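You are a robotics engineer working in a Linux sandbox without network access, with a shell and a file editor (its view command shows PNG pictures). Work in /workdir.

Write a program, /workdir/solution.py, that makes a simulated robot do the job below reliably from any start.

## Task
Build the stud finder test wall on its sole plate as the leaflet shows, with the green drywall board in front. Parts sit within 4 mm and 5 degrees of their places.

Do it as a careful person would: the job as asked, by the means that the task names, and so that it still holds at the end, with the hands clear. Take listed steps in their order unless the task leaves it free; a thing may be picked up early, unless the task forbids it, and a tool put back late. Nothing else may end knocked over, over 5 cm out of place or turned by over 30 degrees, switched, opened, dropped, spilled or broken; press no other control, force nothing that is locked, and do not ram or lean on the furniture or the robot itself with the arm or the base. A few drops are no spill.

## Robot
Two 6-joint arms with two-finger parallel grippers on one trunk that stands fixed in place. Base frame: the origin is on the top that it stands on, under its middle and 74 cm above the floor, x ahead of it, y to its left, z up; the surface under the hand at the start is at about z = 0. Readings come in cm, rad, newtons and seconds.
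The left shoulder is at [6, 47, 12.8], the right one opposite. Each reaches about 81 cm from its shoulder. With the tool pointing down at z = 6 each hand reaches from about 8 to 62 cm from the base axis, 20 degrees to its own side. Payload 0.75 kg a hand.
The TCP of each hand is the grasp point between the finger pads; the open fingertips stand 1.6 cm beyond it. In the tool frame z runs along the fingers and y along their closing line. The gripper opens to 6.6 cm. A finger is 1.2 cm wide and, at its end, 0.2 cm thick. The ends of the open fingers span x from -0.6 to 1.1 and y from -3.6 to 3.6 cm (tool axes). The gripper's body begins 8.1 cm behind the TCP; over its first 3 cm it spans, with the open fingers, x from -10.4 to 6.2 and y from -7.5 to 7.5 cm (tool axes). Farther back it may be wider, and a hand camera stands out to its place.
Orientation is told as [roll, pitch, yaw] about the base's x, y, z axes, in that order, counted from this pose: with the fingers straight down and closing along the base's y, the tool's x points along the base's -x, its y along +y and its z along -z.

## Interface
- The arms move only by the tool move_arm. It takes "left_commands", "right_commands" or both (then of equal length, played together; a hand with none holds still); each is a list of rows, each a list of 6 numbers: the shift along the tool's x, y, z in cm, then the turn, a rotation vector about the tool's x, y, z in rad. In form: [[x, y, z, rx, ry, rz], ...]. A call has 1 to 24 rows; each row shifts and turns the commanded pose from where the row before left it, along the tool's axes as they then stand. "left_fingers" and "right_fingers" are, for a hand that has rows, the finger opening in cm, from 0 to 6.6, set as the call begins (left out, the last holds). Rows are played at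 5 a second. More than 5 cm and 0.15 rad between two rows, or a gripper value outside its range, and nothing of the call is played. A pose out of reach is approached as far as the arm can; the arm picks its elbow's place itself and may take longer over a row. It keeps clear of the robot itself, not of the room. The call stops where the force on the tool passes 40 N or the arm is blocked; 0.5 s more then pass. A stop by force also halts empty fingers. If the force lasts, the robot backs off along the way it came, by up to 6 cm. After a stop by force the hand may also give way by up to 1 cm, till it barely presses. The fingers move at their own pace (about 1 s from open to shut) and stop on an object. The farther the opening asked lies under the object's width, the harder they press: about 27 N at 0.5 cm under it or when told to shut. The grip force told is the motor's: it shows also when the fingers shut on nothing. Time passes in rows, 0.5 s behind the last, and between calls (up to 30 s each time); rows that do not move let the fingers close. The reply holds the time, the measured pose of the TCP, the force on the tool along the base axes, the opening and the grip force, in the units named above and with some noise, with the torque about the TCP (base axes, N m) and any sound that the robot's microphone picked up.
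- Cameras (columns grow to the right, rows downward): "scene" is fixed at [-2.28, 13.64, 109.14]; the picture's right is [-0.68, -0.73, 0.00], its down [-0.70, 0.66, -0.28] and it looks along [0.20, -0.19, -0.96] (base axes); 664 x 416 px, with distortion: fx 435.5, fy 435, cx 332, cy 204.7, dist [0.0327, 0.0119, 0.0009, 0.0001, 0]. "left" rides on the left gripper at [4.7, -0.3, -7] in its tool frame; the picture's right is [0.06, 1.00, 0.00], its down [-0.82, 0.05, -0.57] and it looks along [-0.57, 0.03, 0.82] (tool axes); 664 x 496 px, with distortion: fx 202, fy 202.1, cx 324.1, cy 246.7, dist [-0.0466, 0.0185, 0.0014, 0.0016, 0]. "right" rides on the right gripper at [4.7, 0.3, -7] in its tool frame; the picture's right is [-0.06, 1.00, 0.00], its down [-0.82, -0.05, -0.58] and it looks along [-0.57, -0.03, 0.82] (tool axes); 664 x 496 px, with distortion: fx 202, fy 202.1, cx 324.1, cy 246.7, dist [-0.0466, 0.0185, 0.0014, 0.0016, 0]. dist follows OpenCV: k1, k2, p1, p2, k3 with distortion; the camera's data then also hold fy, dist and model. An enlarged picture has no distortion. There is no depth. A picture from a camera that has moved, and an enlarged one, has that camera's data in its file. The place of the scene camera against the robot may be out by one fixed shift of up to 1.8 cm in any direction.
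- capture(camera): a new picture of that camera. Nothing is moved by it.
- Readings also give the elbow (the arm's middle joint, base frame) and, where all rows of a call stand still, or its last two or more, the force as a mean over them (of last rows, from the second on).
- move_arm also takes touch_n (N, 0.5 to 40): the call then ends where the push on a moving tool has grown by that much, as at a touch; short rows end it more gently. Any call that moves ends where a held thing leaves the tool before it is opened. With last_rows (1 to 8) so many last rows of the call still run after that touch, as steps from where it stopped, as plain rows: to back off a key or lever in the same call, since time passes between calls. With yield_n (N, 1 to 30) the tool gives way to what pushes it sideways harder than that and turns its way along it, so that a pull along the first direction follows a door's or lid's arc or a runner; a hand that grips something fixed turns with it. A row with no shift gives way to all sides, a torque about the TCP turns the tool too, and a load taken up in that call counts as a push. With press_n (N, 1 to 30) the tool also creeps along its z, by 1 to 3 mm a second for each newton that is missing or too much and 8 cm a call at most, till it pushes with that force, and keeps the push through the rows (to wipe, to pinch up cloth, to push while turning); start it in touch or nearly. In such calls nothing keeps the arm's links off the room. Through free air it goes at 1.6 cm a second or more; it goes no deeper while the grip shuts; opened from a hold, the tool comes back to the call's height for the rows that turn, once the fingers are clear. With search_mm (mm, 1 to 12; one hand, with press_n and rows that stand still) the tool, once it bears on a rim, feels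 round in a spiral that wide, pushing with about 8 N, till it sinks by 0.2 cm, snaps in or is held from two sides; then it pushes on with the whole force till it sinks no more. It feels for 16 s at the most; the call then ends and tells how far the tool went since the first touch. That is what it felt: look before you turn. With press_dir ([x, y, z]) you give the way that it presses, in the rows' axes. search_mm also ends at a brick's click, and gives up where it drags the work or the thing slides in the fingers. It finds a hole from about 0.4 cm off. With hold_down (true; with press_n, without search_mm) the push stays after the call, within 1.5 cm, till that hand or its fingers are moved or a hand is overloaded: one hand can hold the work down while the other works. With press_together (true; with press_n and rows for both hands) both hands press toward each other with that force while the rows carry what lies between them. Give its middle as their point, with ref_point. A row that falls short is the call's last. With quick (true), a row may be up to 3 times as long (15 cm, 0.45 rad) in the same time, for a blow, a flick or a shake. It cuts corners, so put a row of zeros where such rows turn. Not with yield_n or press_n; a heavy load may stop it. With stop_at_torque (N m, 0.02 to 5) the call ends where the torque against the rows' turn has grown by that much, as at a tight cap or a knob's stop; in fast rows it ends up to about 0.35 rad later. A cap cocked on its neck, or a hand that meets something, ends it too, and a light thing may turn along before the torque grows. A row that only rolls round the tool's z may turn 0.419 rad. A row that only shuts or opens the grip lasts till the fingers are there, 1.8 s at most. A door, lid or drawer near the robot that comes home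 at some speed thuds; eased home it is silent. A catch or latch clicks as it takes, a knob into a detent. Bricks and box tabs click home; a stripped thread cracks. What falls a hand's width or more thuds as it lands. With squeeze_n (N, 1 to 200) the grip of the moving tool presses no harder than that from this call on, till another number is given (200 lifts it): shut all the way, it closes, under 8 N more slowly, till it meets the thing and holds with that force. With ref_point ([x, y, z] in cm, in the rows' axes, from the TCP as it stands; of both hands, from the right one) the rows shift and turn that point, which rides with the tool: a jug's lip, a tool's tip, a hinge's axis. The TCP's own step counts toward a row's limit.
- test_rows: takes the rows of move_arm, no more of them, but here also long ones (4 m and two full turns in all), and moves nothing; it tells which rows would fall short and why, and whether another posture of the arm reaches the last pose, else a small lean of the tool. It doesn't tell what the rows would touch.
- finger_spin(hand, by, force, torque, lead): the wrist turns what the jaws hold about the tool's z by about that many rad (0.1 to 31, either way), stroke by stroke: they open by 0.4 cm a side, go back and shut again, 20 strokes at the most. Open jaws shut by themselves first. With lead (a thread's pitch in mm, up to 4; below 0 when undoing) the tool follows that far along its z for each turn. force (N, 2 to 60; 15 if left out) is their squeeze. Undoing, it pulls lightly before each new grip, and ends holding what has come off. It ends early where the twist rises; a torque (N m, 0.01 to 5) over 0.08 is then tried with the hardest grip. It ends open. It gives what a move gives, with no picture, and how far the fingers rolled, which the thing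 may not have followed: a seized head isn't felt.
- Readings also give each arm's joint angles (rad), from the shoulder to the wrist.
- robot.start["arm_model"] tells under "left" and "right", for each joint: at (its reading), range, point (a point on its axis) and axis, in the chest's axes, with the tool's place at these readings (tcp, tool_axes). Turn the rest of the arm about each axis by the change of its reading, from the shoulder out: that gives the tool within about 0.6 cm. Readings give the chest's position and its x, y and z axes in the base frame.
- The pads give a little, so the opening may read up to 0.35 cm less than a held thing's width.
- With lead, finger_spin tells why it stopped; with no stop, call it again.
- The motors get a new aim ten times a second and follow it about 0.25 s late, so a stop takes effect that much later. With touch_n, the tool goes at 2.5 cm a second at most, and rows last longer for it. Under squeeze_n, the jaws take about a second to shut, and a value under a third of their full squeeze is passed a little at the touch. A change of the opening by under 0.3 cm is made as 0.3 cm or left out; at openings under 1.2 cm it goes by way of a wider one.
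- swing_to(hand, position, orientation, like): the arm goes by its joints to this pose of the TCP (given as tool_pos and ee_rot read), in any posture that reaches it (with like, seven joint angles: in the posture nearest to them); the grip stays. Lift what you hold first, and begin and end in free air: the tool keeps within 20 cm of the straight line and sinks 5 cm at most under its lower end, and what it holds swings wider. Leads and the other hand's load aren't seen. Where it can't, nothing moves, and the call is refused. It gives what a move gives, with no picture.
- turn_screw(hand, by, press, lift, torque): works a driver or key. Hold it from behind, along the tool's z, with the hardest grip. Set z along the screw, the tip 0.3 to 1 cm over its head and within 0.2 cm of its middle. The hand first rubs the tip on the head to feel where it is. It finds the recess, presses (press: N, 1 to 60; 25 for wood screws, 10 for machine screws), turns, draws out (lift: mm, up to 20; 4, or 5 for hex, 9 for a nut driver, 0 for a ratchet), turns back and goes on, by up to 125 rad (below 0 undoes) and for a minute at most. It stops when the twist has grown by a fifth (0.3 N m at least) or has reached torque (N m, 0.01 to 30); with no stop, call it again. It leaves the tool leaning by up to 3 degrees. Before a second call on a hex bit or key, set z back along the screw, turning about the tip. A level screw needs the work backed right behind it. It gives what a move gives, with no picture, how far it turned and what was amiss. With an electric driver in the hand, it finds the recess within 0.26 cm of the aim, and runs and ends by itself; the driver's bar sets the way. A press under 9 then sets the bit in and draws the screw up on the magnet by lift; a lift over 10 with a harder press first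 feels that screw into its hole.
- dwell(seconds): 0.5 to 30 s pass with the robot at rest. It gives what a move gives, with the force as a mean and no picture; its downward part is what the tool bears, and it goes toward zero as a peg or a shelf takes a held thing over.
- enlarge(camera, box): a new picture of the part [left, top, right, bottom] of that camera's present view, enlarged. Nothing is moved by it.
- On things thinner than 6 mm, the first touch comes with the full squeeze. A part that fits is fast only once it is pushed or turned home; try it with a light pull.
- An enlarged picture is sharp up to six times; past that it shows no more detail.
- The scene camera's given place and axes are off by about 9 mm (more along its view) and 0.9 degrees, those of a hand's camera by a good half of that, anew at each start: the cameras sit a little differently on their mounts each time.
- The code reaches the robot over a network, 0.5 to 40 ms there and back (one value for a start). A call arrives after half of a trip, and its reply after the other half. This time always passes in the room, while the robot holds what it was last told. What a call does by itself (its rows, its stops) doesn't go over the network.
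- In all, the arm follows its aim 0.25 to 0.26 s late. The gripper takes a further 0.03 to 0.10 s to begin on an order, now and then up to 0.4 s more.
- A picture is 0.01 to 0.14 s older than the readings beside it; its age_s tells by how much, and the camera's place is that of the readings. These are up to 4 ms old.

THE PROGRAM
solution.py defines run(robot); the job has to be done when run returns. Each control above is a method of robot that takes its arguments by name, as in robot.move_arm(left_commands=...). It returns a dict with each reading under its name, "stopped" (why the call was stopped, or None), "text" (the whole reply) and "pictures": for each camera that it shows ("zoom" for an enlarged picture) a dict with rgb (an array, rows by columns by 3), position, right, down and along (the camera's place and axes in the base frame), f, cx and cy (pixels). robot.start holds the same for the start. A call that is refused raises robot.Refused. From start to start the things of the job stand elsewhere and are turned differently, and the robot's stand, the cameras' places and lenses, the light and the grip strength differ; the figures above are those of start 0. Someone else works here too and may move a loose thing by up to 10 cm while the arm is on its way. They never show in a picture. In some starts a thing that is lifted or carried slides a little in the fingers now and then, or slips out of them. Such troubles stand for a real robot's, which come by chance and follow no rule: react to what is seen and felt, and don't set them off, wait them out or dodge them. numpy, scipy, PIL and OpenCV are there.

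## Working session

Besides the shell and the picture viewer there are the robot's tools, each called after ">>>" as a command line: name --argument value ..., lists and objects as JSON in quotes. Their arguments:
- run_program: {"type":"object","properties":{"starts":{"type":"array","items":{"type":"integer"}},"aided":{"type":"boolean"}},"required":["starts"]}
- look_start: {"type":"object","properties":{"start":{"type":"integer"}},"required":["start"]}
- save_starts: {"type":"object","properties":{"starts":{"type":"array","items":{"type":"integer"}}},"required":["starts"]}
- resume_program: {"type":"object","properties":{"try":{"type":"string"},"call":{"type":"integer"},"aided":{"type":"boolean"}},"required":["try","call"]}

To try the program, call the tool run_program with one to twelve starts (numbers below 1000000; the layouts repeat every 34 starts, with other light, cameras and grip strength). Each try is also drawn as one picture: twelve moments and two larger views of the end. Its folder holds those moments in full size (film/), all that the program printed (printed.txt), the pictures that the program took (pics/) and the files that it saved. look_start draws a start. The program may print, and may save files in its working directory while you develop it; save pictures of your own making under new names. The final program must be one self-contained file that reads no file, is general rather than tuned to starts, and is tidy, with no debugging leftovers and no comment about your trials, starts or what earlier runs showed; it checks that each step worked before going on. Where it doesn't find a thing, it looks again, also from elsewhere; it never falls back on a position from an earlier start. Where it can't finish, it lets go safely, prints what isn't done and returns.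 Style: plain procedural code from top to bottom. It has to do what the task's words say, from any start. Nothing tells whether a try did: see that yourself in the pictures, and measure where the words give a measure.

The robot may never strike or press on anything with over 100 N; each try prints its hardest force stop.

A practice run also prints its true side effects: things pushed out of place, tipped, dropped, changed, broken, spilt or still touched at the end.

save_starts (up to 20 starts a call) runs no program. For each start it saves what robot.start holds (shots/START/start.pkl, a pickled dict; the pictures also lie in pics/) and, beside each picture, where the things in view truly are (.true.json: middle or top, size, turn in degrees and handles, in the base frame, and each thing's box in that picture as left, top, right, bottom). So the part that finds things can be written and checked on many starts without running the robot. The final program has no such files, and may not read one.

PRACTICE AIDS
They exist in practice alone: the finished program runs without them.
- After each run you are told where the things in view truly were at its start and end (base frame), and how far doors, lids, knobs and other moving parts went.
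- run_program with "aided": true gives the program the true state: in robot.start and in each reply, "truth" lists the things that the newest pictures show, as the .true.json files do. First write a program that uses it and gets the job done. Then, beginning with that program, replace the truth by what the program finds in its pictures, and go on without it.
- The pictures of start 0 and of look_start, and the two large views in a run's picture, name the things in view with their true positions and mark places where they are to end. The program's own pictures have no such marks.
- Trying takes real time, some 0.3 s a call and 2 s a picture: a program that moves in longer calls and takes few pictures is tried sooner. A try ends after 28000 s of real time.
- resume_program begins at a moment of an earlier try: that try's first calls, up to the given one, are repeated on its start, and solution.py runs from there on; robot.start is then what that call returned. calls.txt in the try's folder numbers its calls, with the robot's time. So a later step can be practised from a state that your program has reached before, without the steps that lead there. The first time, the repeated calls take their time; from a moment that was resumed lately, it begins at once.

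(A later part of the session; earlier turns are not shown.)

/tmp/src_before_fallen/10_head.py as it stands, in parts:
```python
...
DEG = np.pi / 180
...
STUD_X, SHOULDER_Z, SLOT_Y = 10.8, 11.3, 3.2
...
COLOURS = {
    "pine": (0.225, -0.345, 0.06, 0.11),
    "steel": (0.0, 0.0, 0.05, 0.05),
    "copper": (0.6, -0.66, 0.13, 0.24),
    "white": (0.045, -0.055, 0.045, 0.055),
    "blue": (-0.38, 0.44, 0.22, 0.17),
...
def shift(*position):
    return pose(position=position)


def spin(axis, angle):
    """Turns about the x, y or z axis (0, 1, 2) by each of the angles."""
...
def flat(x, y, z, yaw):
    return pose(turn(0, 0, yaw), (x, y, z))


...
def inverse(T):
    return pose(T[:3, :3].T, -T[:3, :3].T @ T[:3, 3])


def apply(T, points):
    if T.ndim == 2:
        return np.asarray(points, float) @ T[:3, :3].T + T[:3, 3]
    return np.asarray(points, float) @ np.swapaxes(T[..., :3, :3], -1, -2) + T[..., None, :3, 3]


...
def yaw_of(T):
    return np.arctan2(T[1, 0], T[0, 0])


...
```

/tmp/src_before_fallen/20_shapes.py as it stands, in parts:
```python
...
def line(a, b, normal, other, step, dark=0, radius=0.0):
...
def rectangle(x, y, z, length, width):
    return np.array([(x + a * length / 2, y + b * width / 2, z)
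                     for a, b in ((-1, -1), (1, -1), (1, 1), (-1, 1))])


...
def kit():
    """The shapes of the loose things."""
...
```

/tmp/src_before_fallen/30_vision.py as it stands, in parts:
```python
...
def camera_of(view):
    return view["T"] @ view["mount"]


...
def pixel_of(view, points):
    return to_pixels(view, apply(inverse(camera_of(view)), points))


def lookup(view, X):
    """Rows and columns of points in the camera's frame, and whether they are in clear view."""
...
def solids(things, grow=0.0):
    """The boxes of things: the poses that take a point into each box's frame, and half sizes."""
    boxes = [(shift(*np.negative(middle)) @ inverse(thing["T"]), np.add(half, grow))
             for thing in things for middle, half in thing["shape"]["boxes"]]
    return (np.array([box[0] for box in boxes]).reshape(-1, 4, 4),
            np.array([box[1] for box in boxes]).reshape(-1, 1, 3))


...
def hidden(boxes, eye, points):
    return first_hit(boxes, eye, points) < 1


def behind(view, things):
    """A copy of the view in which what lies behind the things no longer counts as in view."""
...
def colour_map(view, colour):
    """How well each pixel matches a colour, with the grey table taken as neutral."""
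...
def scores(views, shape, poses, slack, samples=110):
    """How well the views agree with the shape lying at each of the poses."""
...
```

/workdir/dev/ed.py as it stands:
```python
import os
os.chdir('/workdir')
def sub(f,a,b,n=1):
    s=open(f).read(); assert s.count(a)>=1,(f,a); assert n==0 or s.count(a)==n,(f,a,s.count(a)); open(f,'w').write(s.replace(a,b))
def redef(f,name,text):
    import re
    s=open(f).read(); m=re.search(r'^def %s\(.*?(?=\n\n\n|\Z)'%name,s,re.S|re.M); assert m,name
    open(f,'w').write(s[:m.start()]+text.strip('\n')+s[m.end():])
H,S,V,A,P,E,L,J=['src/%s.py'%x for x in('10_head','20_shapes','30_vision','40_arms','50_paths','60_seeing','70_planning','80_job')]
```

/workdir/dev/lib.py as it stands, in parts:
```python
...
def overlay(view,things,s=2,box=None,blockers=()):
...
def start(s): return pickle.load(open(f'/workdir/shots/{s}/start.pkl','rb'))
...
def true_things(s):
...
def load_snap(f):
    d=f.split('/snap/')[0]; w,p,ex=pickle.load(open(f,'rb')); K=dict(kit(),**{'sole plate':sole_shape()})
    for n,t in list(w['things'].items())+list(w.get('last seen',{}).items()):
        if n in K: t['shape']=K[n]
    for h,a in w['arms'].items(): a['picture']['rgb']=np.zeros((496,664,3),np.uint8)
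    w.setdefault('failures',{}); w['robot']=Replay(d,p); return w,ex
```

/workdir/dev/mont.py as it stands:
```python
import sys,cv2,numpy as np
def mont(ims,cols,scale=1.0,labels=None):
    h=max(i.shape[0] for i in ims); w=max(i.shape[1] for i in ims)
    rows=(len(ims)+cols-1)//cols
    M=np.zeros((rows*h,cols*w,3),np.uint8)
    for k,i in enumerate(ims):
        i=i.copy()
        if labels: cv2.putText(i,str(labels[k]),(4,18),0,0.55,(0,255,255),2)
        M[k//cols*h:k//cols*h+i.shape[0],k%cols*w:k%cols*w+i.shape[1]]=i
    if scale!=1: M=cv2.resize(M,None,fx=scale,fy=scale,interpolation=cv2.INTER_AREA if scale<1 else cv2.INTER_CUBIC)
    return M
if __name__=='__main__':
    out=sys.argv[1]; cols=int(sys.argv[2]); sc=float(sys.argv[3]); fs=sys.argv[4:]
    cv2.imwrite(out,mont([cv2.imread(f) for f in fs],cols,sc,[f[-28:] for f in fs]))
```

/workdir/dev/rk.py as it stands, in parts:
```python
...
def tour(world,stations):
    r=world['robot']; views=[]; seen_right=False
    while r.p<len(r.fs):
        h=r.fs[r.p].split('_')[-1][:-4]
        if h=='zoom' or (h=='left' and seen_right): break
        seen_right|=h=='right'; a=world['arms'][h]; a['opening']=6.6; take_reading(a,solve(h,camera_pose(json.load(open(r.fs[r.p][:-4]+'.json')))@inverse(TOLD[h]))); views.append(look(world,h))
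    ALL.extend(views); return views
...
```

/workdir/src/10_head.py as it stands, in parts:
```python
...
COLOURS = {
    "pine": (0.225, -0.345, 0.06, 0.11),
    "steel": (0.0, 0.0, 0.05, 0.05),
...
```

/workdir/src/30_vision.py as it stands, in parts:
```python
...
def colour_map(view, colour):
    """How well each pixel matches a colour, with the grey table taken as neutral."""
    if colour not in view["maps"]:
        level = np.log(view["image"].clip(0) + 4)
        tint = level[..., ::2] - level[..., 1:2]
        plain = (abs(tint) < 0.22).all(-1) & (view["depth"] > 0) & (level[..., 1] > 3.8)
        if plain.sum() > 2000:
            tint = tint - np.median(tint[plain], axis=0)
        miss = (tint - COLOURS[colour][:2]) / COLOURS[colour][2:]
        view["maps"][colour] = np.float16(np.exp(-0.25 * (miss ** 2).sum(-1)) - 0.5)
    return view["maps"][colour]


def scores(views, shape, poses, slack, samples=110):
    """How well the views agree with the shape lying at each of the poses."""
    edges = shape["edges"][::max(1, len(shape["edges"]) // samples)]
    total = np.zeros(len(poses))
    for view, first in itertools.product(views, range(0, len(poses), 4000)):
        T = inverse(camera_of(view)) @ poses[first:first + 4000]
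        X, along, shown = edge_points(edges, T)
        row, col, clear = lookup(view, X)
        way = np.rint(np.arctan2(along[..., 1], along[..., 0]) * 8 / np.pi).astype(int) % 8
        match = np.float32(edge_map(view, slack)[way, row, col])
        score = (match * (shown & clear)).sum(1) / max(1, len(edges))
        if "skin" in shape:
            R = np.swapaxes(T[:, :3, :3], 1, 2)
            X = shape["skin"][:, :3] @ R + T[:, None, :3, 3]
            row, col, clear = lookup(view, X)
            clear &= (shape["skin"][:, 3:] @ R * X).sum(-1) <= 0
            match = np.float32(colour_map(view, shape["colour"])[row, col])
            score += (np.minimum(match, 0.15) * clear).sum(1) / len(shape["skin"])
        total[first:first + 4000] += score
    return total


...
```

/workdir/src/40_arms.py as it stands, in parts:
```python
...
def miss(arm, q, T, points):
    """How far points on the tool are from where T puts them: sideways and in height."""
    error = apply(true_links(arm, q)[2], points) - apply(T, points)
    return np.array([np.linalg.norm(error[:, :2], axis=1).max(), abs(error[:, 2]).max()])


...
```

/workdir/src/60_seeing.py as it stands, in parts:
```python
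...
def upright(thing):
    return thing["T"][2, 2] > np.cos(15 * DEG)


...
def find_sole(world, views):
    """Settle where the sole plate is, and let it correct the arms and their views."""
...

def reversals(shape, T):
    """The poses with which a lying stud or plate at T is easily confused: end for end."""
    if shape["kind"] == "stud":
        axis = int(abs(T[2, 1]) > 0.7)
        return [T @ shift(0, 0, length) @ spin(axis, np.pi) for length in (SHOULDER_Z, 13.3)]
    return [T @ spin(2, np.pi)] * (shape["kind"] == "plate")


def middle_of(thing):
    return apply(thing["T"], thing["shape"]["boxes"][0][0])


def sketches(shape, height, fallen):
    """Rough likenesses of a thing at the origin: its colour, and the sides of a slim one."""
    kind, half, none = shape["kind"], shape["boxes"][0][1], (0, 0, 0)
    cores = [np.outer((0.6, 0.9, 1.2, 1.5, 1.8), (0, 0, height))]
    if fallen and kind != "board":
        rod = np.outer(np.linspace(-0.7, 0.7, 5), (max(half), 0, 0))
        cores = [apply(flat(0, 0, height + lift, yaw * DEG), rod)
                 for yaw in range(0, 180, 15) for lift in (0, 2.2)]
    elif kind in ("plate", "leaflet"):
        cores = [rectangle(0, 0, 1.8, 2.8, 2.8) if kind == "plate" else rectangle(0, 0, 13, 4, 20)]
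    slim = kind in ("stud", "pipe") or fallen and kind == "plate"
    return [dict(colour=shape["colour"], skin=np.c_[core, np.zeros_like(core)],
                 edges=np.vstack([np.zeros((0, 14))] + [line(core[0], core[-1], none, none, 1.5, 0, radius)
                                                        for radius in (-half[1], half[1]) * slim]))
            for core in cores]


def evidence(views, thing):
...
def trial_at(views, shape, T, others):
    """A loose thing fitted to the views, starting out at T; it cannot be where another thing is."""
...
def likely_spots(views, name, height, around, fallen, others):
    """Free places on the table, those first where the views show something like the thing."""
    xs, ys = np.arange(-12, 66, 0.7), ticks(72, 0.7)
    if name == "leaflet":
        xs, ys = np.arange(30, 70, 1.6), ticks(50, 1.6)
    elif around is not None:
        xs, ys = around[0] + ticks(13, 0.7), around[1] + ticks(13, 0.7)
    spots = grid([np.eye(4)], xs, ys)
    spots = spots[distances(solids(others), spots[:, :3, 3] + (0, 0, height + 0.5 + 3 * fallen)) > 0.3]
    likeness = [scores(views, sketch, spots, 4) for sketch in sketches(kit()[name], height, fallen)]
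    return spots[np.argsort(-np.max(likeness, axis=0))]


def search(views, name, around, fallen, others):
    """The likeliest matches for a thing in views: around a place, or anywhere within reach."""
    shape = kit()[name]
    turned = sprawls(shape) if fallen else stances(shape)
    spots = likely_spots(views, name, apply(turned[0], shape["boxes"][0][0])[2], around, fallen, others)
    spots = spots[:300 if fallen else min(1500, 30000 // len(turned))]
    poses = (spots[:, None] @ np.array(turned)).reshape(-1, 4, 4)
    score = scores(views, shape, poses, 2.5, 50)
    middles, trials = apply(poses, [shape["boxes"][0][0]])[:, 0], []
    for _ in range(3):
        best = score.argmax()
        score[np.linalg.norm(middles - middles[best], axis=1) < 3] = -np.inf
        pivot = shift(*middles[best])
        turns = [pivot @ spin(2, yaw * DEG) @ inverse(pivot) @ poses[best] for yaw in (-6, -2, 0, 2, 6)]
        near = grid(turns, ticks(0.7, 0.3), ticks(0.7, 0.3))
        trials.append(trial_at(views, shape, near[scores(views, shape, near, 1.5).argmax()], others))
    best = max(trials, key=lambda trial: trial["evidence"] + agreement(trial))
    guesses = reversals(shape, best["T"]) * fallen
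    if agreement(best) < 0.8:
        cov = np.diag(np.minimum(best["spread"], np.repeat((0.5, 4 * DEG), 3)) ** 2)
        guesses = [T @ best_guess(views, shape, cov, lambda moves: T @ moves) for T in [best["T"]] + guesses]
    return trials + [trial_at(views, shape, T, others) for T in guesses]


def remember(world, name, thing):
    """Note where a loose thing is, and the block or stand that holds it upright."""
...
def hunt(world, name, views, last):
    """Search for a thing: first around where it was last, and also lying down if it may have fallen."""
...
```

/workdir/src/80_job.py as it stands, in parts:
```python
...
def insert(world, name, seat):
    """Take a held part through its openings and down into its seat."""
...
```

```bash
cd /workdir && grep STOCK runs/022_start31/log.txt | head -3 | cut -c1-600; awk -F'[][ ]' '($2>=230 && $2<=277)' runs/022_start31/log.txt | cut -c1-230; cd dev; python - <<'X'
from lib import *
for c in ['0009_stock','0057_part','0053_part','0157_stock','0230_part']:
    for f in glob.glob('/workdir/runs/022_start31/snap/%s*'%c[:4]):
        w,_=load_snap(f); t=w['things'].get('top plate'); print(f[-16:],t and (middle_of(t),yaw_of(t['T'])/DEG))
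X
ls ../runs/022_start31/snap | head -8
```

```text
[53 p22] STOCK {'leaflet': (58.6, 10.0, 1.2, 0.7), 'drywall board': (40.5, -31.1, 7.3, 2.3), 'plywood board': (46.6, -31.2, 7.3, 1.5), 'pine stud 1': (23.7, 26.3, 5.7, 2.5), 'pine stud 2': (32.6, 21.4, 5.7, 2.5), 'copper pipe': (25.4, -22.6, 8.4, 3.0), 'blue conduit': (24.6, -35.7, 8.5, 2.8), 'white pipe': (25.0, -29.2, 8.5, 3.6), 'steel stud': (41.2, 36.4, 5.7, 2.0), 'top plate': (11.9, 25.7, 0.9, 1.8)}
[180 p59] STOCK {'leaflet': (58.3, 10.0, 1.2, 0.0), 'top plate': (11.9, 25.7, 0.9, 0.0), 'drywall board': (40.6, -31.2, 7.3, 0.0), 'plywood board': (46.6, -31.2, 7.3, 0.0), 'copper pipe': (25.4, -22.8, 8.4, 0.0), 'blue conduit': (24.7, -35.8, 8.5, 0.0), 'white pipe': (25.0, -29.3, 8.5, 0.0), 'steel stud': (41.3, 36.5, 5.6, 2.1)}
[312 p100] STOCK {'drywall board': (40.6, -31.1, 7.3, 0.0), 'plywood board': (46.6, -31.2, 7.3, 0.0), 'blue conduit': (24.7, -35.7, 8.5, 0.0), 'white pipe': (25.0, -29.3, 8.5, 0.0), 'leaflet': (58.8, 10.1, 1.2, 0.9), 'copper pipe': (25.5, -22.8, 8.4, 3.2)}
[230 p73] SEATED steel stud foot [-0.   -0.03  0.  ] lean [-0.2 -0.1] yaw -0.0 | true [31.  -3.   7.9] est-true [ 1.    0.37 -0.05] tilt 0
[234 p73] CHOOSE top plate left lean 12 pad [0.   0.   1.15] to [32.04 -2.66 12.5 ] True t=486
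[236 p74]  sight moved [ 0.12 -0.07  0.06] m 156/202 | true [11.4 25.8  0.9] est-true [ 0.49  0.02 -0.02] tilt 0
[239 p75]  sight moved [ 0.07 -0.01  0.02] m 102/151 | true [11.4 25.8  0.9] est-true [ 0.5   0.07 -0.02] tilt 0
[241 p76]  sight moved [-0.    0.03 -0.01] m 102/137 | true [11.4 25.8  0.9] est-true [ 0.52  0.08 -0.02] tilt 0
[244 p76] PICK opening 4.51
[248 p77]  watch*1 foot [-0.07 -0.22  5.82] lean [-0.31 -0.05] yaw -0.4 m 92/131 sole 0/0 dgrip [ 0.02  0.   -0.  ] [-0.1 -0.  -0.1] | true [30.8 -2.8 19.3] est-true [ 1.02  0.21 -0.08] tilt 1
[251 p77]  post right eye-work [20.35 -5.66 18.56]
[253 p79]  watch*2 foot [-0.03  0.23  4.22] lean [ 0.37 -0.17] yaw 0.6 m 231/332 sole 170/170 dgrip [-0.  0. -0.] [0.2 0.  0. ] | true [31.2 -3.  17.6] est-true [1.07 0.37 0.02] tilt 0
[254 p79]  steer 3.10 (1) foot [ 0.02 -0.02  3.05] lean [-0.05  0.31] yaw 0.2 Fz 2
[256 p81]  watch 2 foot [ 0.01 -0.03  3.06] lean [-0.02  0.27] yaw 0.2 m 246/332 sole 167/167 dgrip [ 0. -0.  0.] [ 0. -0. -0.] | true [31.  -3.1 16.5] est-true [ 1.01  0.43 -0.04] tilt 1
[257 p81]  steer 2.50 (1) foot [-0.    0.08  2.48] lean [-0.67 -0.43] yaw 0.0 Fz 2
[259 p83]  watch 2 foot [-0.01  0.09  2.48] lean [-0.71 -0.47] yaw 0.0 m 238/333 sole 167/167 dgrip [-0. -0. -0.] [-0.  0.  0.] | true [31.1 -3.  15.9] est-true [ 1.03  0.36 -0.02] tilt 1
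[259 p83]  steer 2.50 (0) foot [-0.01  0.09  2.48] lean [-0.71 -0.47] yaw 0.0 Fz 2
[260 p83]  dip 1.30 (1) foot [-0.25 -0.02  0.95] lean [0.97 0.4 ] yaw -0.2 Fz -4
[262 p85]  watch 2 foot [-0.23 -0.03  0.95] lean [0.98 0.39] yaw -0.2 m 247/333 sole 166/166 dgrip [ 0.01 -0.    0.  ] [-0.  0. -0.] | true [31.  -2.8 14.4] est-true [ 1.01  0.36 -0.05] tilt 1
[262 p85] ENTERED top plate 2.0 dips 1 pics 8
[264 p85]  steer -0.15 (2) foot [ 0.05  0.08 -0.02] lean [-0.2  -0.11] yaw -0.1 Fz 7
[269 p87]  watch*2 foot [ 0. -0. -0.] lean [ 0.18 -0.07] yaw -0.0 m 270/396 sole 243/244  | true [31.  -3.  13.4] est-true [ 1.04  0.33 -0.  ] tilt 0
[273 p87] SEATED top plate foot [ 0. -0. -0.] lean [ 0.18 -0.07] yaw -0.0 | true [31.  -3.  13.4] est-true [ 1.04  0.33 -0.  ] tilt 0
[277 p87] CHOOSE copper pipe right lean 28 pad [ 0.   0.  13.8] to [31.93  2.74  1.2 ] True t=568
ap/0053_part.pkl (array([11.88, 25.71,  0.89]), np.float64(66.72410781490854))
ap/0230_part.pkl (array([11.9 , 25.72,  0.88]), np.float64(66.67041116869933))
0008_stock.pkl
0053_part.pkl
0059_sight.pkl
0062_sight.pkl
0066_sight.pkl
0072_watch.pkl
0076_watch.pkl
0079_watch.pkl
```

```bash
cd /workdir && grep STOCK runs/022_start32/log.txt | head -1 | cut -c1-600; cd dev; cat > tmp_a.py <<'X'
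from rk import *
import re
d=sys.argv[1]; S=int(re.search(r'start(\d+)',d)[1]); name='top plate'
w,_=load_snap(sorted(glob.glob('/workdir/runs/'+d+'/snap/*stock.pkl'))[0]); w['robot'].p=2
views=tour(w,None); print(len(views),find_sole(w,views))
tt=true_things(S); off=w['things']['sole plate']['T']@inverse(tt['sole plate']['T'])
t=hunt(w,'leaflet',views,None); print('leaflet',t and (middle_of(t),t['evidence']))
if t: remember(w,'leaflet',t)
others=list(w['things'].values()); B=[behind(v,[o for o in others if o['shape'].get('kind')!='leaflet']) for v in views]
T=off@tt[name]['T']; print('truth',T[:3,3],yaw_of(T)/DEG)
sp=likely_spots(B,name,.9,None,False,others); dd=np.linalg.norm(sp[:,:2,3]-T[:2,3],axis=1); print('rank',np.flatnonzero(dd<.6),'of',30000//60)
for tr in search(B,name,None,False,others)+[trial_at(B,kit()[name],X,others) for X in (T,T@spin(2,np.pi))]: print('  trial',middle_of(tr),yaw_of(tr['T'])/DEG,tr['matched'],tr['seen'],tr['evidence'])
t=trial_at(B,kit()[name],T,others); print(np.array([scores([v],t['shape'],t['T'][None],1.5)[0] for v in B]))
cv2.imwrite('/tmp/m%s.png'%sys.argv[2],mont([overlay(v,[t],1,blockers=others) for v in B[:4]],4,.6))
X
python tmp_a.py 022_start31 1 > /tmp/o1 & python tmp_a.py 022_start32 2 > /tmp/o2; wait; cat /tmp/o1 /tmp/o2; python -c "
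import cv2,numpy as np; cv2.imwrite('/tmp/m1.png',np.vstack([cv2.imread('/tmp/m1.png'),cv2.imread('/tmp/m2.png')]))"
```

```text
[53 p22] STOCK {'leaflet': (58.0, 10.3, 1.1, 1.8), 'top plate': (11.1, 21.0, 0.9, 3.5), 'plywood board': (46.4, -32.0, 7.3, 0.9), 'pine stud 1': (30.5, 24.0, 5.7, 2.6), 'pine stud 2': (40.5, 23.4, 5.7, 2.4), 'copper pipe': (24.6, -23.6, 8.5, 2.5), 'blue conduit': (22.7, -36.5, 8.5, 2.9), 'white pipe': (23.7, -30.1, 8.5, 3.5), 'steel stud': (28.7, 35.8, 5.6, 2.5), 'drywall board': (41.5, -35.2, 7.3, 2.6)}
10 True
leaflet (array([58.56, 10.14,  1.14]), np.float64(0.6143517084419727))
truth [10.9  25.87  0.  ] -112.69061639850153
rank [5297 5385] of 500
  trial [-12.26  60.59   0.9 ] -63.72032765869947 4 8 0.0
  trial [-11.51  56.75   0.9 ] 116.88198684286894 7 12 -0.0
  trial [-11.66  53.91   0.9 ] -72.79185778869291 7 11 0.0
  trial [-11.56  53.95   0.9 ] -73.18743629253616 7 10 0.0
  trial [10.89 26.15  0.9 ] -112.77050007306595 570 1579 -0.0
  trial [10.8  26.18  0.9 ] 66.7411665988412 528 1594 -0.0
[-0.29 -0.37  0.   -0.13 -0.35 -0.1  -0.04 -0.19  0.   -0.21]
10 True
leaflet (array([58.04, 10.34,  1.14]), np.float64(1.8516625985503197))
truth [11.08 20.83  0.  ] 70.65365924171394
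rank [15 32] of 500
  trial [11.13 20.93  0.89] 70.27707660589097 1599 1607 3.40952875165852
  trial [ -7.38 -56.5    0.9 ] -110.41658923738973 9 20 -0.0
  trial [ -6.5  -49.09   0.9 ] -108.80645479177386 8 20 -0.0
  trial [11.13 20.93  0.89] 70.27807135092587 1598 1607 3.4101349636659264
  trial [11.13 20.93  0.89] -109.72050074597563 1258 1587 1.754127921565234
[0.34 0.38 0.05 0.22 0.32 0.17 0.01 0.32 0.   0.41]
```

View /tmp/m1.png

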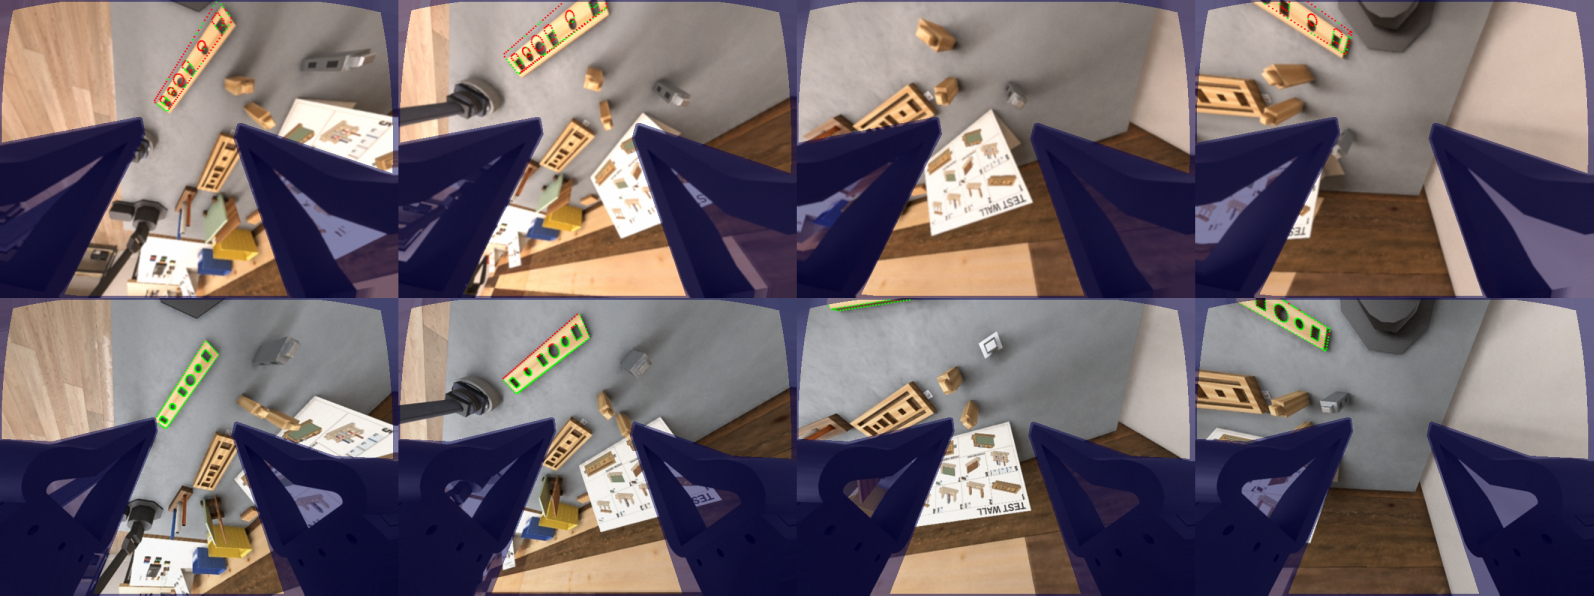

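```bash
cd /workdir/dev; cat > tmp_a.py <<'X'
from rk import *
import re
for d in sys.argv[1:]:
    w,_=load_snap(sorted(glob.glob('/workdir/runs/'+d+'/snap/*stock.pkl'))[0]); w['robot'].p=2
    w2,_=load_snap(sorted(glob.glob('/workdir/runs/'+d+'/snap/*part.pkl'))[0]); w['arms']=w2['arms']
    views=tour(w,None); out=[]
    for name in kit():
        if name in('leaflet','pine stud 2'): continue
        t=w2['things'][name]; vals=[]; px=[]
        for v in views:
            T=inverse(camera_of(v))@t['T']; sk=t['shape']['skin']; X=apply(T,sk[:,:3]); r,c,ok=lookup(v,X); ok&=(sk[:,3:]@T[:3,:3].T*X).sum(1)<=0
            ok&=~hidden(solids([o for k,o in w2['things'].items() if k!=name]),camera_of(v)[:3,3],apply(t['T'],sk[:,:3]))
            vals+=list(colour_map(v,t['shape']['colour'])[r[ok],c[ok]]); px+=list(v['image'][r[ok],c[ok]])
        out.append('%s %.2f'%(name[:3],np.mean(np.minimum(np.float32(vals),.15)))+(str(np.median(px,0).astype(int)) if name=='top plate' or np.mean(vals)<-.05 else ''))
    print(d[4:],' '.join(out),flush=True)
X
cd ../runs; A=$(ls -d 018* 019* 020*); B=$(ls -d 021* 022*); cd ../dev; python tmp_a.py $A > /tmp/o1 & python tmp_a.py $B > /tmp/o2; wait; cat /tmp/o1 /tmp/o2; cp tmp_a.py cl.py
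```

```text
start0 top 0.12[197 156 107] dry 0.13 ply 0.11 pin 0.06 cop 0.09 blu 0.14 whi 0.04 ste 0.13
start11 top 0.13[217 177 130] dry 0.13 ply 0.14 pin 0.12 cop 0.11 blu 0.15 whi 0.15 ste 0.09
start14 top 0.13[187 151 110] dry 0.09 ply 0.10 pin 0.11 cop 0.09 blu 0.12 whi 0.09 ste 0.12
start16 top 0.15[201 165 114] dry 0.15 ply 0.11 pin 0.10 cop 0.15 blu 0.15 whi 0.13 ste 0.08
start7 top 0.15[178 139  95] dry 0.15 ply 0.09 pin 0.13 cop 0.10 blu 0.15 whi 0.08 ste 0.12
start9 top 0.15[210 170 124] dry 0.13 ply 0.06 pin 0.08 cop 0.11 blu 0.11 whi 0.06 ste 0.12
start1 top 0.15[230 189 135] dry 0.14 ply 0.04 pin 0.13 cop 0.11 blu 0.15 whi 0.02 ste 0.09
start10 top 0.15[197 172 132] dry 0.14 ply 0.09 pin 0.12 cop 0.13 blu 0.15 whi 0.10 ste 0.12
start13 top 0.15[211 168 117] dry 0.13 ply 0.07 pin 0.11 cop 0.10 blu 0.12 whi 0.02 ste 0.14
start5 top 0.15[195 158 112] dry 0.14 ply 0.11 pin 0.12 cop 0.10 blu 0.14 whi 0.09 ste 0.13
start23 top 0.13[227 176 125] dry 0.13 ply 0.12 pin 0.11 cop 0.07 blu 0.12 whi 0.10 ste 0.15
start24 top 0.15[199 168 131] dry 0.14 ply 0.12 pin 0.13 cop 0.11 blu 0.14 whi 0.06 ste 0.13
start27 top 0.11[210 171 123] dry 0.14 ply 0.14 pin 0.06 cop 0.13 blu 0.12 whi 0.03 ste 0.14
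start28 top 0.14[231 200 156] dry 0.12 ply 0.11 pin 0.10 cop 0.13 blu 0.06 whi 0.14 ste 0.13
start29 top 0.15[215 178 127] dry 0.14 ply 0.12 pin 0.07 cop 0.10 blu 0.14 whi -0.04 ste 0.13
start30 top 0.15[184 156 112] dry 0.13 ply 0.04 pin 0.10 cop 0.13 blu 0.14 whi 0.12 ste 0.11
start18 top 0.15[185 157 119] dry 0.14 ply 0.13 pin 0.07 cop 0.11 blu 0.12 whi 0.15 ste 0.13
start2 top 0.15[201 168 122] dry 0.05 ply 0.12 pin 0.05 cop 0.13 blu 0.15 whi 0.14 ste 0.14
start31 top -0.10[245 201 144] dry 0.13 ply 0.12 pin 0.11 cop 0.14 blu 0.08 whi 0.13 ste 0.10
start32 top 0.01[246 214 163] dry -0.07 ply 0.06 pin 0.07 cop 0.13 blu 0.14 whi 0.13 ste 0.12
start33 top 0.14[186 166 123] dry 0.12 ply 0.10 pin 0.04 cop 0.11 blu 0.15 whi 0.09 ste 0.12
start4 top 0.13[203 170 117] dry 0.13 ply 0.07 pin 0.11 cop 0.10 blu 0.14 whi -0.09 ste 0.11Traceback (most recent call last):
  File "/workdir/dev/tmp_a.py", line 9, in <module>
    t=w2['things'][name]; vals=[]; px=[]
      ~~~~~~~~~~~~^^^^^^
KeyError: 'drywall board'
```

```bash
cd /workdir/dev; cat > tmp_a.py <<'X'
from rk import *
for a in sys.argv[1:]:
    d,name=a.split(':')
    w,_=load_snap(sorted(glob.glob('/workdir/runs/'+d+'/snap/*stock.pkl'))[0]); w['robot'].p=2
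    w2,_=load_snap(sorted(glob.glob('/workdir/runs/'+d+'/snap/*part.pkl'))[0]); w['arms']=w2['arms']
    views=tour(w,None); t=w2['things'][name]; print(a,COLOURS[t['shape']['colour']])
    for v in views:
        T=inverse(camera_of(v))@t['T']; sk=t['shape']['skin']; X=apply(T,sk[:,:3]); r,c,ok=lookup(v,X); ok&=(sk[:,3:]@T[:3,:3].T*X).sum(1)<=0
        ok&=~hidden(solids([o for k,o in w2['things'].items() if k!=name]),camera_of(v)[:3,3],apply(t['T'],sk[:,:3]))
        if ok.sum()<6: continue
        level=np.log(v['image'].clip(0)+4); tint=level[...,::2]-level[...,1:2]; plain=(abs(tint)<.22).all(-1)&(v['depth']>0)&(level[...,1]>3.8); n=np.median(tint[plain],0)
        print('  ',v['hand'][0],ok.sum(),np.median(v['image'][r[ok],c[ok]],0).astype(int),'raw',np.median(tint[r[ok],c[ok]],0).round(2),'neutral',n.round(2),plain.sum()//1000,'%.2f'%np.float32(colour_map(v,t['shape']['colour'])[r[ok],c[ok]]).mean())
X
python tmp_a.py '022_start31:top plate' '022_start32:top plate' '022_start32:drywall board' '022_start4:white pipe'
```

```text
022_start31:top plate (0.225, -0.345, 0.06, 0.11)
   l 24 [253 205 148] raw [ 0.19 -0.32] neutral [ 0.07 -0.05] 156 -0.05
   l 22 [254 228 165] raw [ 0.1  -0.31] neutral [ 0.07 -0.04] 149 -0.41
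   l 11 [252 209 153] raw [ 0.19 -0.3 ] neutral [ 0.08 -0.05] 151 -0.22
   l 24 [254 224 164] raw [ 0.12 -0.3 ] neutral [ 0.07 -0.04] 160 -0.34
   r 24 [230 186 134] raw [ 0.2  -0.33] neutral [ 0.05 -0.05] 158 0.09
   r 24 [237 191 133] raw [ 0.2  -0.36] neutral [ 0.04 -0.03] 117 0.20
   r 24 [243 197 136] raw [ 0.21 -0.35] neutral [ 0.04 -0.03] 138 0.25
022_start32:top plate (0.225, -0.345, 0.06, 0.11)
   l 24 [246 213 163] raw [ 0.14 -0.27] neutral [-0.    0.01] 174 0.12
   l 24 [242 213 164] raw [ 0.13 -0.26] neutral [-0.01  0.01] 151 0.09
   l 10 [223 189 144] raw [ 0.16 -0.27] neutral [0.   0.01] 152 0.12
   l 24 [237 209 161] raw [ 0.13 -0.25] neutral [-0.    0.01] 161 0.05
   r 24 [251 228 175] raw [ 0.09 -0.26] neutral [-0.01  0.01] 183 -0.12
   r 24 [254 225 165] raw [ 0.11 -0.29] neutral [-0.03  0.04] 143 0.08
   r 24 [251 211 154] raw [ 0.16 -0.29] neutral [-0.03  0.04] 154 0.29
022_start32:drywall board (-0.085, -0.14, 0.04, 0.05)
   l 38 [96 83 47] raw [ 0.16 -0.45] neutral [-0.    0.01] 174 -0.37
   l 38 [93 80 47] raw [ 0.14 -0.46] neutral [-0.01  0.01] 151 -0.41
   r 28 [199 225 204] raw [-0.12 -0.09] neutral [-0.01  0.01] 183 0.22
   r 37 [195 221 200] raw [-0.12 -0.1 ] neutral [-0.02  0.03] 165 0.30
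   r 34 [201 227 206] raw [-0.12 -0.09] neutral [-0.03  0.04] 143 0.35
   r 20 [156 177 159] raw [-0.12 -0.1 ] neutral [-0.03  0.04] 138 0.46
   r 34 [188 213 193] raw [-0.12 -0.1 ] neutral [-0.03  0.04] 154 0.40
022_start4:white pipe (0.045, -0.055, 0.045, 0.055)
   l 16 [123 113  97] raw [ 0.07 -0.15] neutral [ 0.01 -0.05] 158 0.23
   r 16 [217 211 195] raw [ 0.03 -0.07] neutral [ 0.   -0.04] 130 0.27
   r 16 [6 4 2] raw [ 0.18 -0.36] neutral [ 0.   -0.04] 133 -0.50
```

```bash
cd /workdir/dev; cat > tmp_a.py <<'X'
from rk import *
ims=[]
for d in ['022_start32','021_start30']:
    w,_=load_snap(sorted(glob.glob('/workdir/runs/'+d+'/snap/*stock.pkl'))[0]); w['robot'].p=2
    w2,_=load_snap(sorted(glob.glob('/workdir/runs/'+d+'/snap/*part.pkl'))[0]); w['arms']=w2['arms']
    views=tour(w,None); t=w2['things']['drywall board']
    for v in (views[0],views[1],views[6]):
        p=pixel_of(v,middle_of(t)); x=int(np.clip(p[0]-80,0,504)); y=int(np.clip(p[1]-60,0,376))
        ims.append(cv2.resize(v['image'][y:y+120,x:x+160,::-1].clip(0,255).astype(np.uint8),(400,300),interpolation=cv2.INTER_CUBIC))
cv2.imwrite('/tmp/m1.png',mont(ims,3,1))
X
python tmp_a.py
```

```text
(no output)
```

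View /tmp/m1.png

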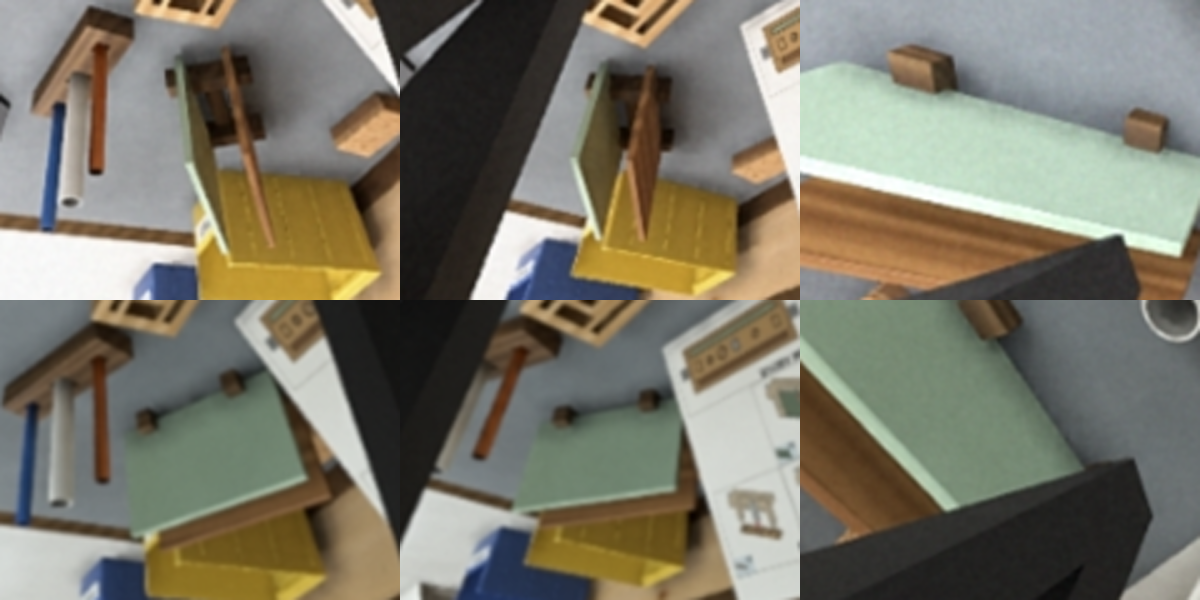

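```bash
cd /workdir && python - <<'X'
import sys; sys.path.insert(0,'dev')
from ed import *
sub(V,'''    """How well each pixel matches a colour, with the grey table taken as neutral."""''','''    """How well each pixel matches a colour, with the grey table as neutral; glaring red says little."""''')
sub(V,'''        miss = (tint - COLOURS[colour][:2]) / COLOURS[colour][2:]
''','''        miss = (tint - COLOURS[colour][:2]) / COLOURS[colour][2:]
        miss[..., 0] /= np.interp(view["image"][..., 0], (220, 252), (1, 3))
''')
sub(V,'''def scores(views, shape, poses, slack, samples=110):
    """How well the views agree with the shape lying at each of the poses."""''','''def scores(views, shape, poses, slack, samples=110, floor=-1.0):
    """How well the views agree with the shape at each of the poses; no view counts below the floor."""''')
sub(V,"total[first:first + 4000] += score","total[first:first + 4000] += np.maximum(score, floor)")
sub(H,'"pine": (0.225, -0.345, 0.06, 0.11)','"pine": (0.215, -0.335, 0.07, 0.11)')
redef(E,'sketches','''
def sketches(shape, height, fallen):
    """Rough likenesses of a thing at the origin: its colour, and the sides of a slim one."""
    kind, half, none = shape["kind"], shape["boxes"][0][1], (0, 0, 0)
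    slim = kind in ("stud", "pipe", "plate")
    cores = [np.outer((0.6, 0.9, 1.2, 1.5, 1.8), (0, 0, height))]
    if kind == "leaflet":
        cores = [rectangle(0, 0, 13, 4, 20)]
    elif kind == "plate" or slim and fallen:
        rod = np.outer(np.linspace(-0.6, 0.6, 7), (max(half), 0, 0))
        cores = [apply(flat(0, 0, height + lift, yaw * DEG), rod)
                 for yaw in range(0, 180, 15) for lift in (0, 2.2)[:1 + fallen]]
    sides = [[line(core[0], core[-1], none, none, 1.5, 0, radius) for radius in (-half[1], half[1])]
             for core in cores]
    return [dict(colour=shape["colour"], skin=np.c_[core, np.zeros_like(core)],
                 edges=np.vstack(lines) if slim else np.zeros((0, 14))) for core, lines in zip(cores, sides)]
''')
sub(E,"[scores(views, sketch, spots, 4) for sketch in","[scores(views, sketch, spots, 4, floor=-0.15) for sketch in")
sub(E,"score = scores(views, shape, poses, 2.5, 50)","score = scores(views, shape, poses, 2.5, 50, -0.1)")
sub(E,"guesses = reversals(shape, best[\"T\"]) * fallen","guesses = reversals(best)")
redef(E,'reversals','''
def reversals(thing):
    """The poses with which the plate or a lying stud is easily confused: end for end."""
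    kind, T = thing["shape"]["kind"], thing["T"]
    if kind == "stud" and not upright(thing):
        axis = int(abs(T[2, 1]) > 0.7)
        return [T @ shift(0, 0, length) @ spin(axis, np.pi) for length in (SHOULDER_Z, 13.3)]
    return [T @ spin(2, np.pi)] if kind == "plate" else []
''')
X
grep -A1 ROUTE runs/022_start33/log.txt | head -4 | cut -c1-300; grep CHOOSE runs/022_start33/log.txt | tail -7 | cut -c1-150
cd dev; (timeout 570 python e1.py '022*' '021_start2[34]' > /tmp/o1 2>&1 & timeout 570 python e1.py '021_start2[789]' '021_start30' '019_start6' '018_start0' '018_start9' '018_start7' > /tmp/o2 2>&1; wait); cat /tmp/o1 /tmp/o2
```

```text
[175 p53] ROUTE left [-0.38 19.85 33.95  0.    0.06  0.  ] [-1.16 25.96 20.92  0.87  0.73 -0.  ] [-0.39 -0.48  1.66  0.04  1.94  0.04] [-1.66 -0.48  2.28  0.79  1.31 -1.52] gaps 4.614127273839017 -1.7855577132722544
[175 p53] TROUBLE in pick no room for the left arm
--
[202 p63] ROUTE left [-0.39 19.85 34.08  0.01  0.06  0.  ] [-1.17 25.66 20.59 -2.25 -0.52  0.  ] [-0.4  -0.48  1.65  0.04  1.94  0.03] [-1.53 -0.46  2.19  0.56  1.31  1.83] gaps 4.572505272804122 -1.2228769764941916
[175 p53] CHOOSE steel stud left lean 48 pad [0.  0.  9.8] to [24.  8.  0.] False t=408
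[202 p63] CHOOSE steel stud left lean 60 pad [0.  0.  9.8] to [21.  8.  0.] False t=449
[229 p73] CHOOSE steel stud left lean 48 pad [0.  0.  9.8] to [24.  8.  0.] False t=490
[256 p83] CHOOSE steel stud left lean 60 pad [0.  0.  9.8] to [21.  8.  0.] False t=537
[283 p93] CHOOSE steel stud left lean 48 pad [0.  0.  9.8] to [24.  8.  0.] False t=580
[310 p103] CHOOSE steel stud left lean 60 pad [0.  0.  9.8] to [21.  8.  0.] False t=628
[337 p113] CHOOSE steel stud left lean 48 pad [0.  0.  9.8] to [24.  8.  0.] False t=673
022_start18 lea 1.9 top 4.5(F1.2) dry 1.9 ply 1.0 pin 2.5 pin 2.1 cop 2.4 blu 1.6 whi 1.9 ste 2.6 104s
022_start2 lea 1.7 top 4.8 dry 2.0 ply 1.5 pin 3.3 pin 2.2 cop 2.6 blu 2.5 whi 2.9 ste 2.0 96s
022_start31 lea 1.6 top 4.3(F1.0) dry 2.2 ply 1.5 pin 2.5 pin 2.5 cop 3.0 blu 2.8 whi 3.6 ste 2.1 70s
022_start32 lea 1.9 top 4.5 dry 1.8 ply 1.6 pin 2.7 pin 2.4 cop 2.5 blu 2.9 whi 3.6 ste 2.5 69s
022_start33 lea ? top 3.5(F1.1) dry 2.1 ply 1.1 pin 3.0 pin 2.3 cop 2.9 blu 2.3 whi 2.9 ste 2.3 90s
022_start4 lea 1.8 top 4.4 dry 2.3(F0.6) ply 1.7 pin 3.1 pin 2.0 cop 2.1(F0.3) blu 1.8 whi 1.3 ste 2.5 68s
021_start27 lea 1.6 top 4.7(F0.9) dry 2.1(F0.9) ply 1.6 pin 3.3 pin 3.2 cop 1.8 blu 2.1 whi 2.0 ste 2.3 103s
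021_start28 lea 1.8 top 4.3 dry 2.5(F0.8) ply 1.6 pin 2.1 pin 1.9 cop 1.3 blu 1.6 whi 2.0 ste 1.7 72s
021_start29 lea 1.9 top 4.6 dry 2.6 ply 1.5 pin 2.6 pin 2.1 cop 2.2 blu 1.2 whi 1.6 ste 1.7 71s
021_start30 lea 2.1 top 3.9 dry 2.2 ply 1.4 pin 3.0 pin 2.0 cop 2.4 blu 3.1 whi 3.8 ste 2.0 72s
019_start6 lea 1.5 top 4.8(F1.1) dry 1.9 ply 1.6 pin 2.4 pin 1.5 cop 2.1 blu 1.2(F0.4) whi 1.9 ste 1.5 75s
018_start0 lea 1.5 top 2.4(F0.4) dry 2.3 ply 1.6 pin 2.3 pin 2.2 cop 2.1 blu 3.1 whi 2.5 ste 2.9 94s
018_start9 lea 1.8 top 2.9(F0.7) dry 2.3 ply 1.7 pin 1.7 pin 1.6 cop 2.9 blu 2.0 whi 3.0 ste 1.6 70s
```

```bash
cd /workdir && wc -l src/* && ls runs | tail -5
```

```text
  142 src/10_head.py
  166 src/20_shapes.py
  297 src/30_vision.py
  266 src/40_arms.py
  145 src/50_paths.py
  321 src/60_seeing.py
  233 src/70_planning.py
  394 src/80_job.py
 1964 total
022_start2
022_start31
022_start32
022_start33
022_start4
```

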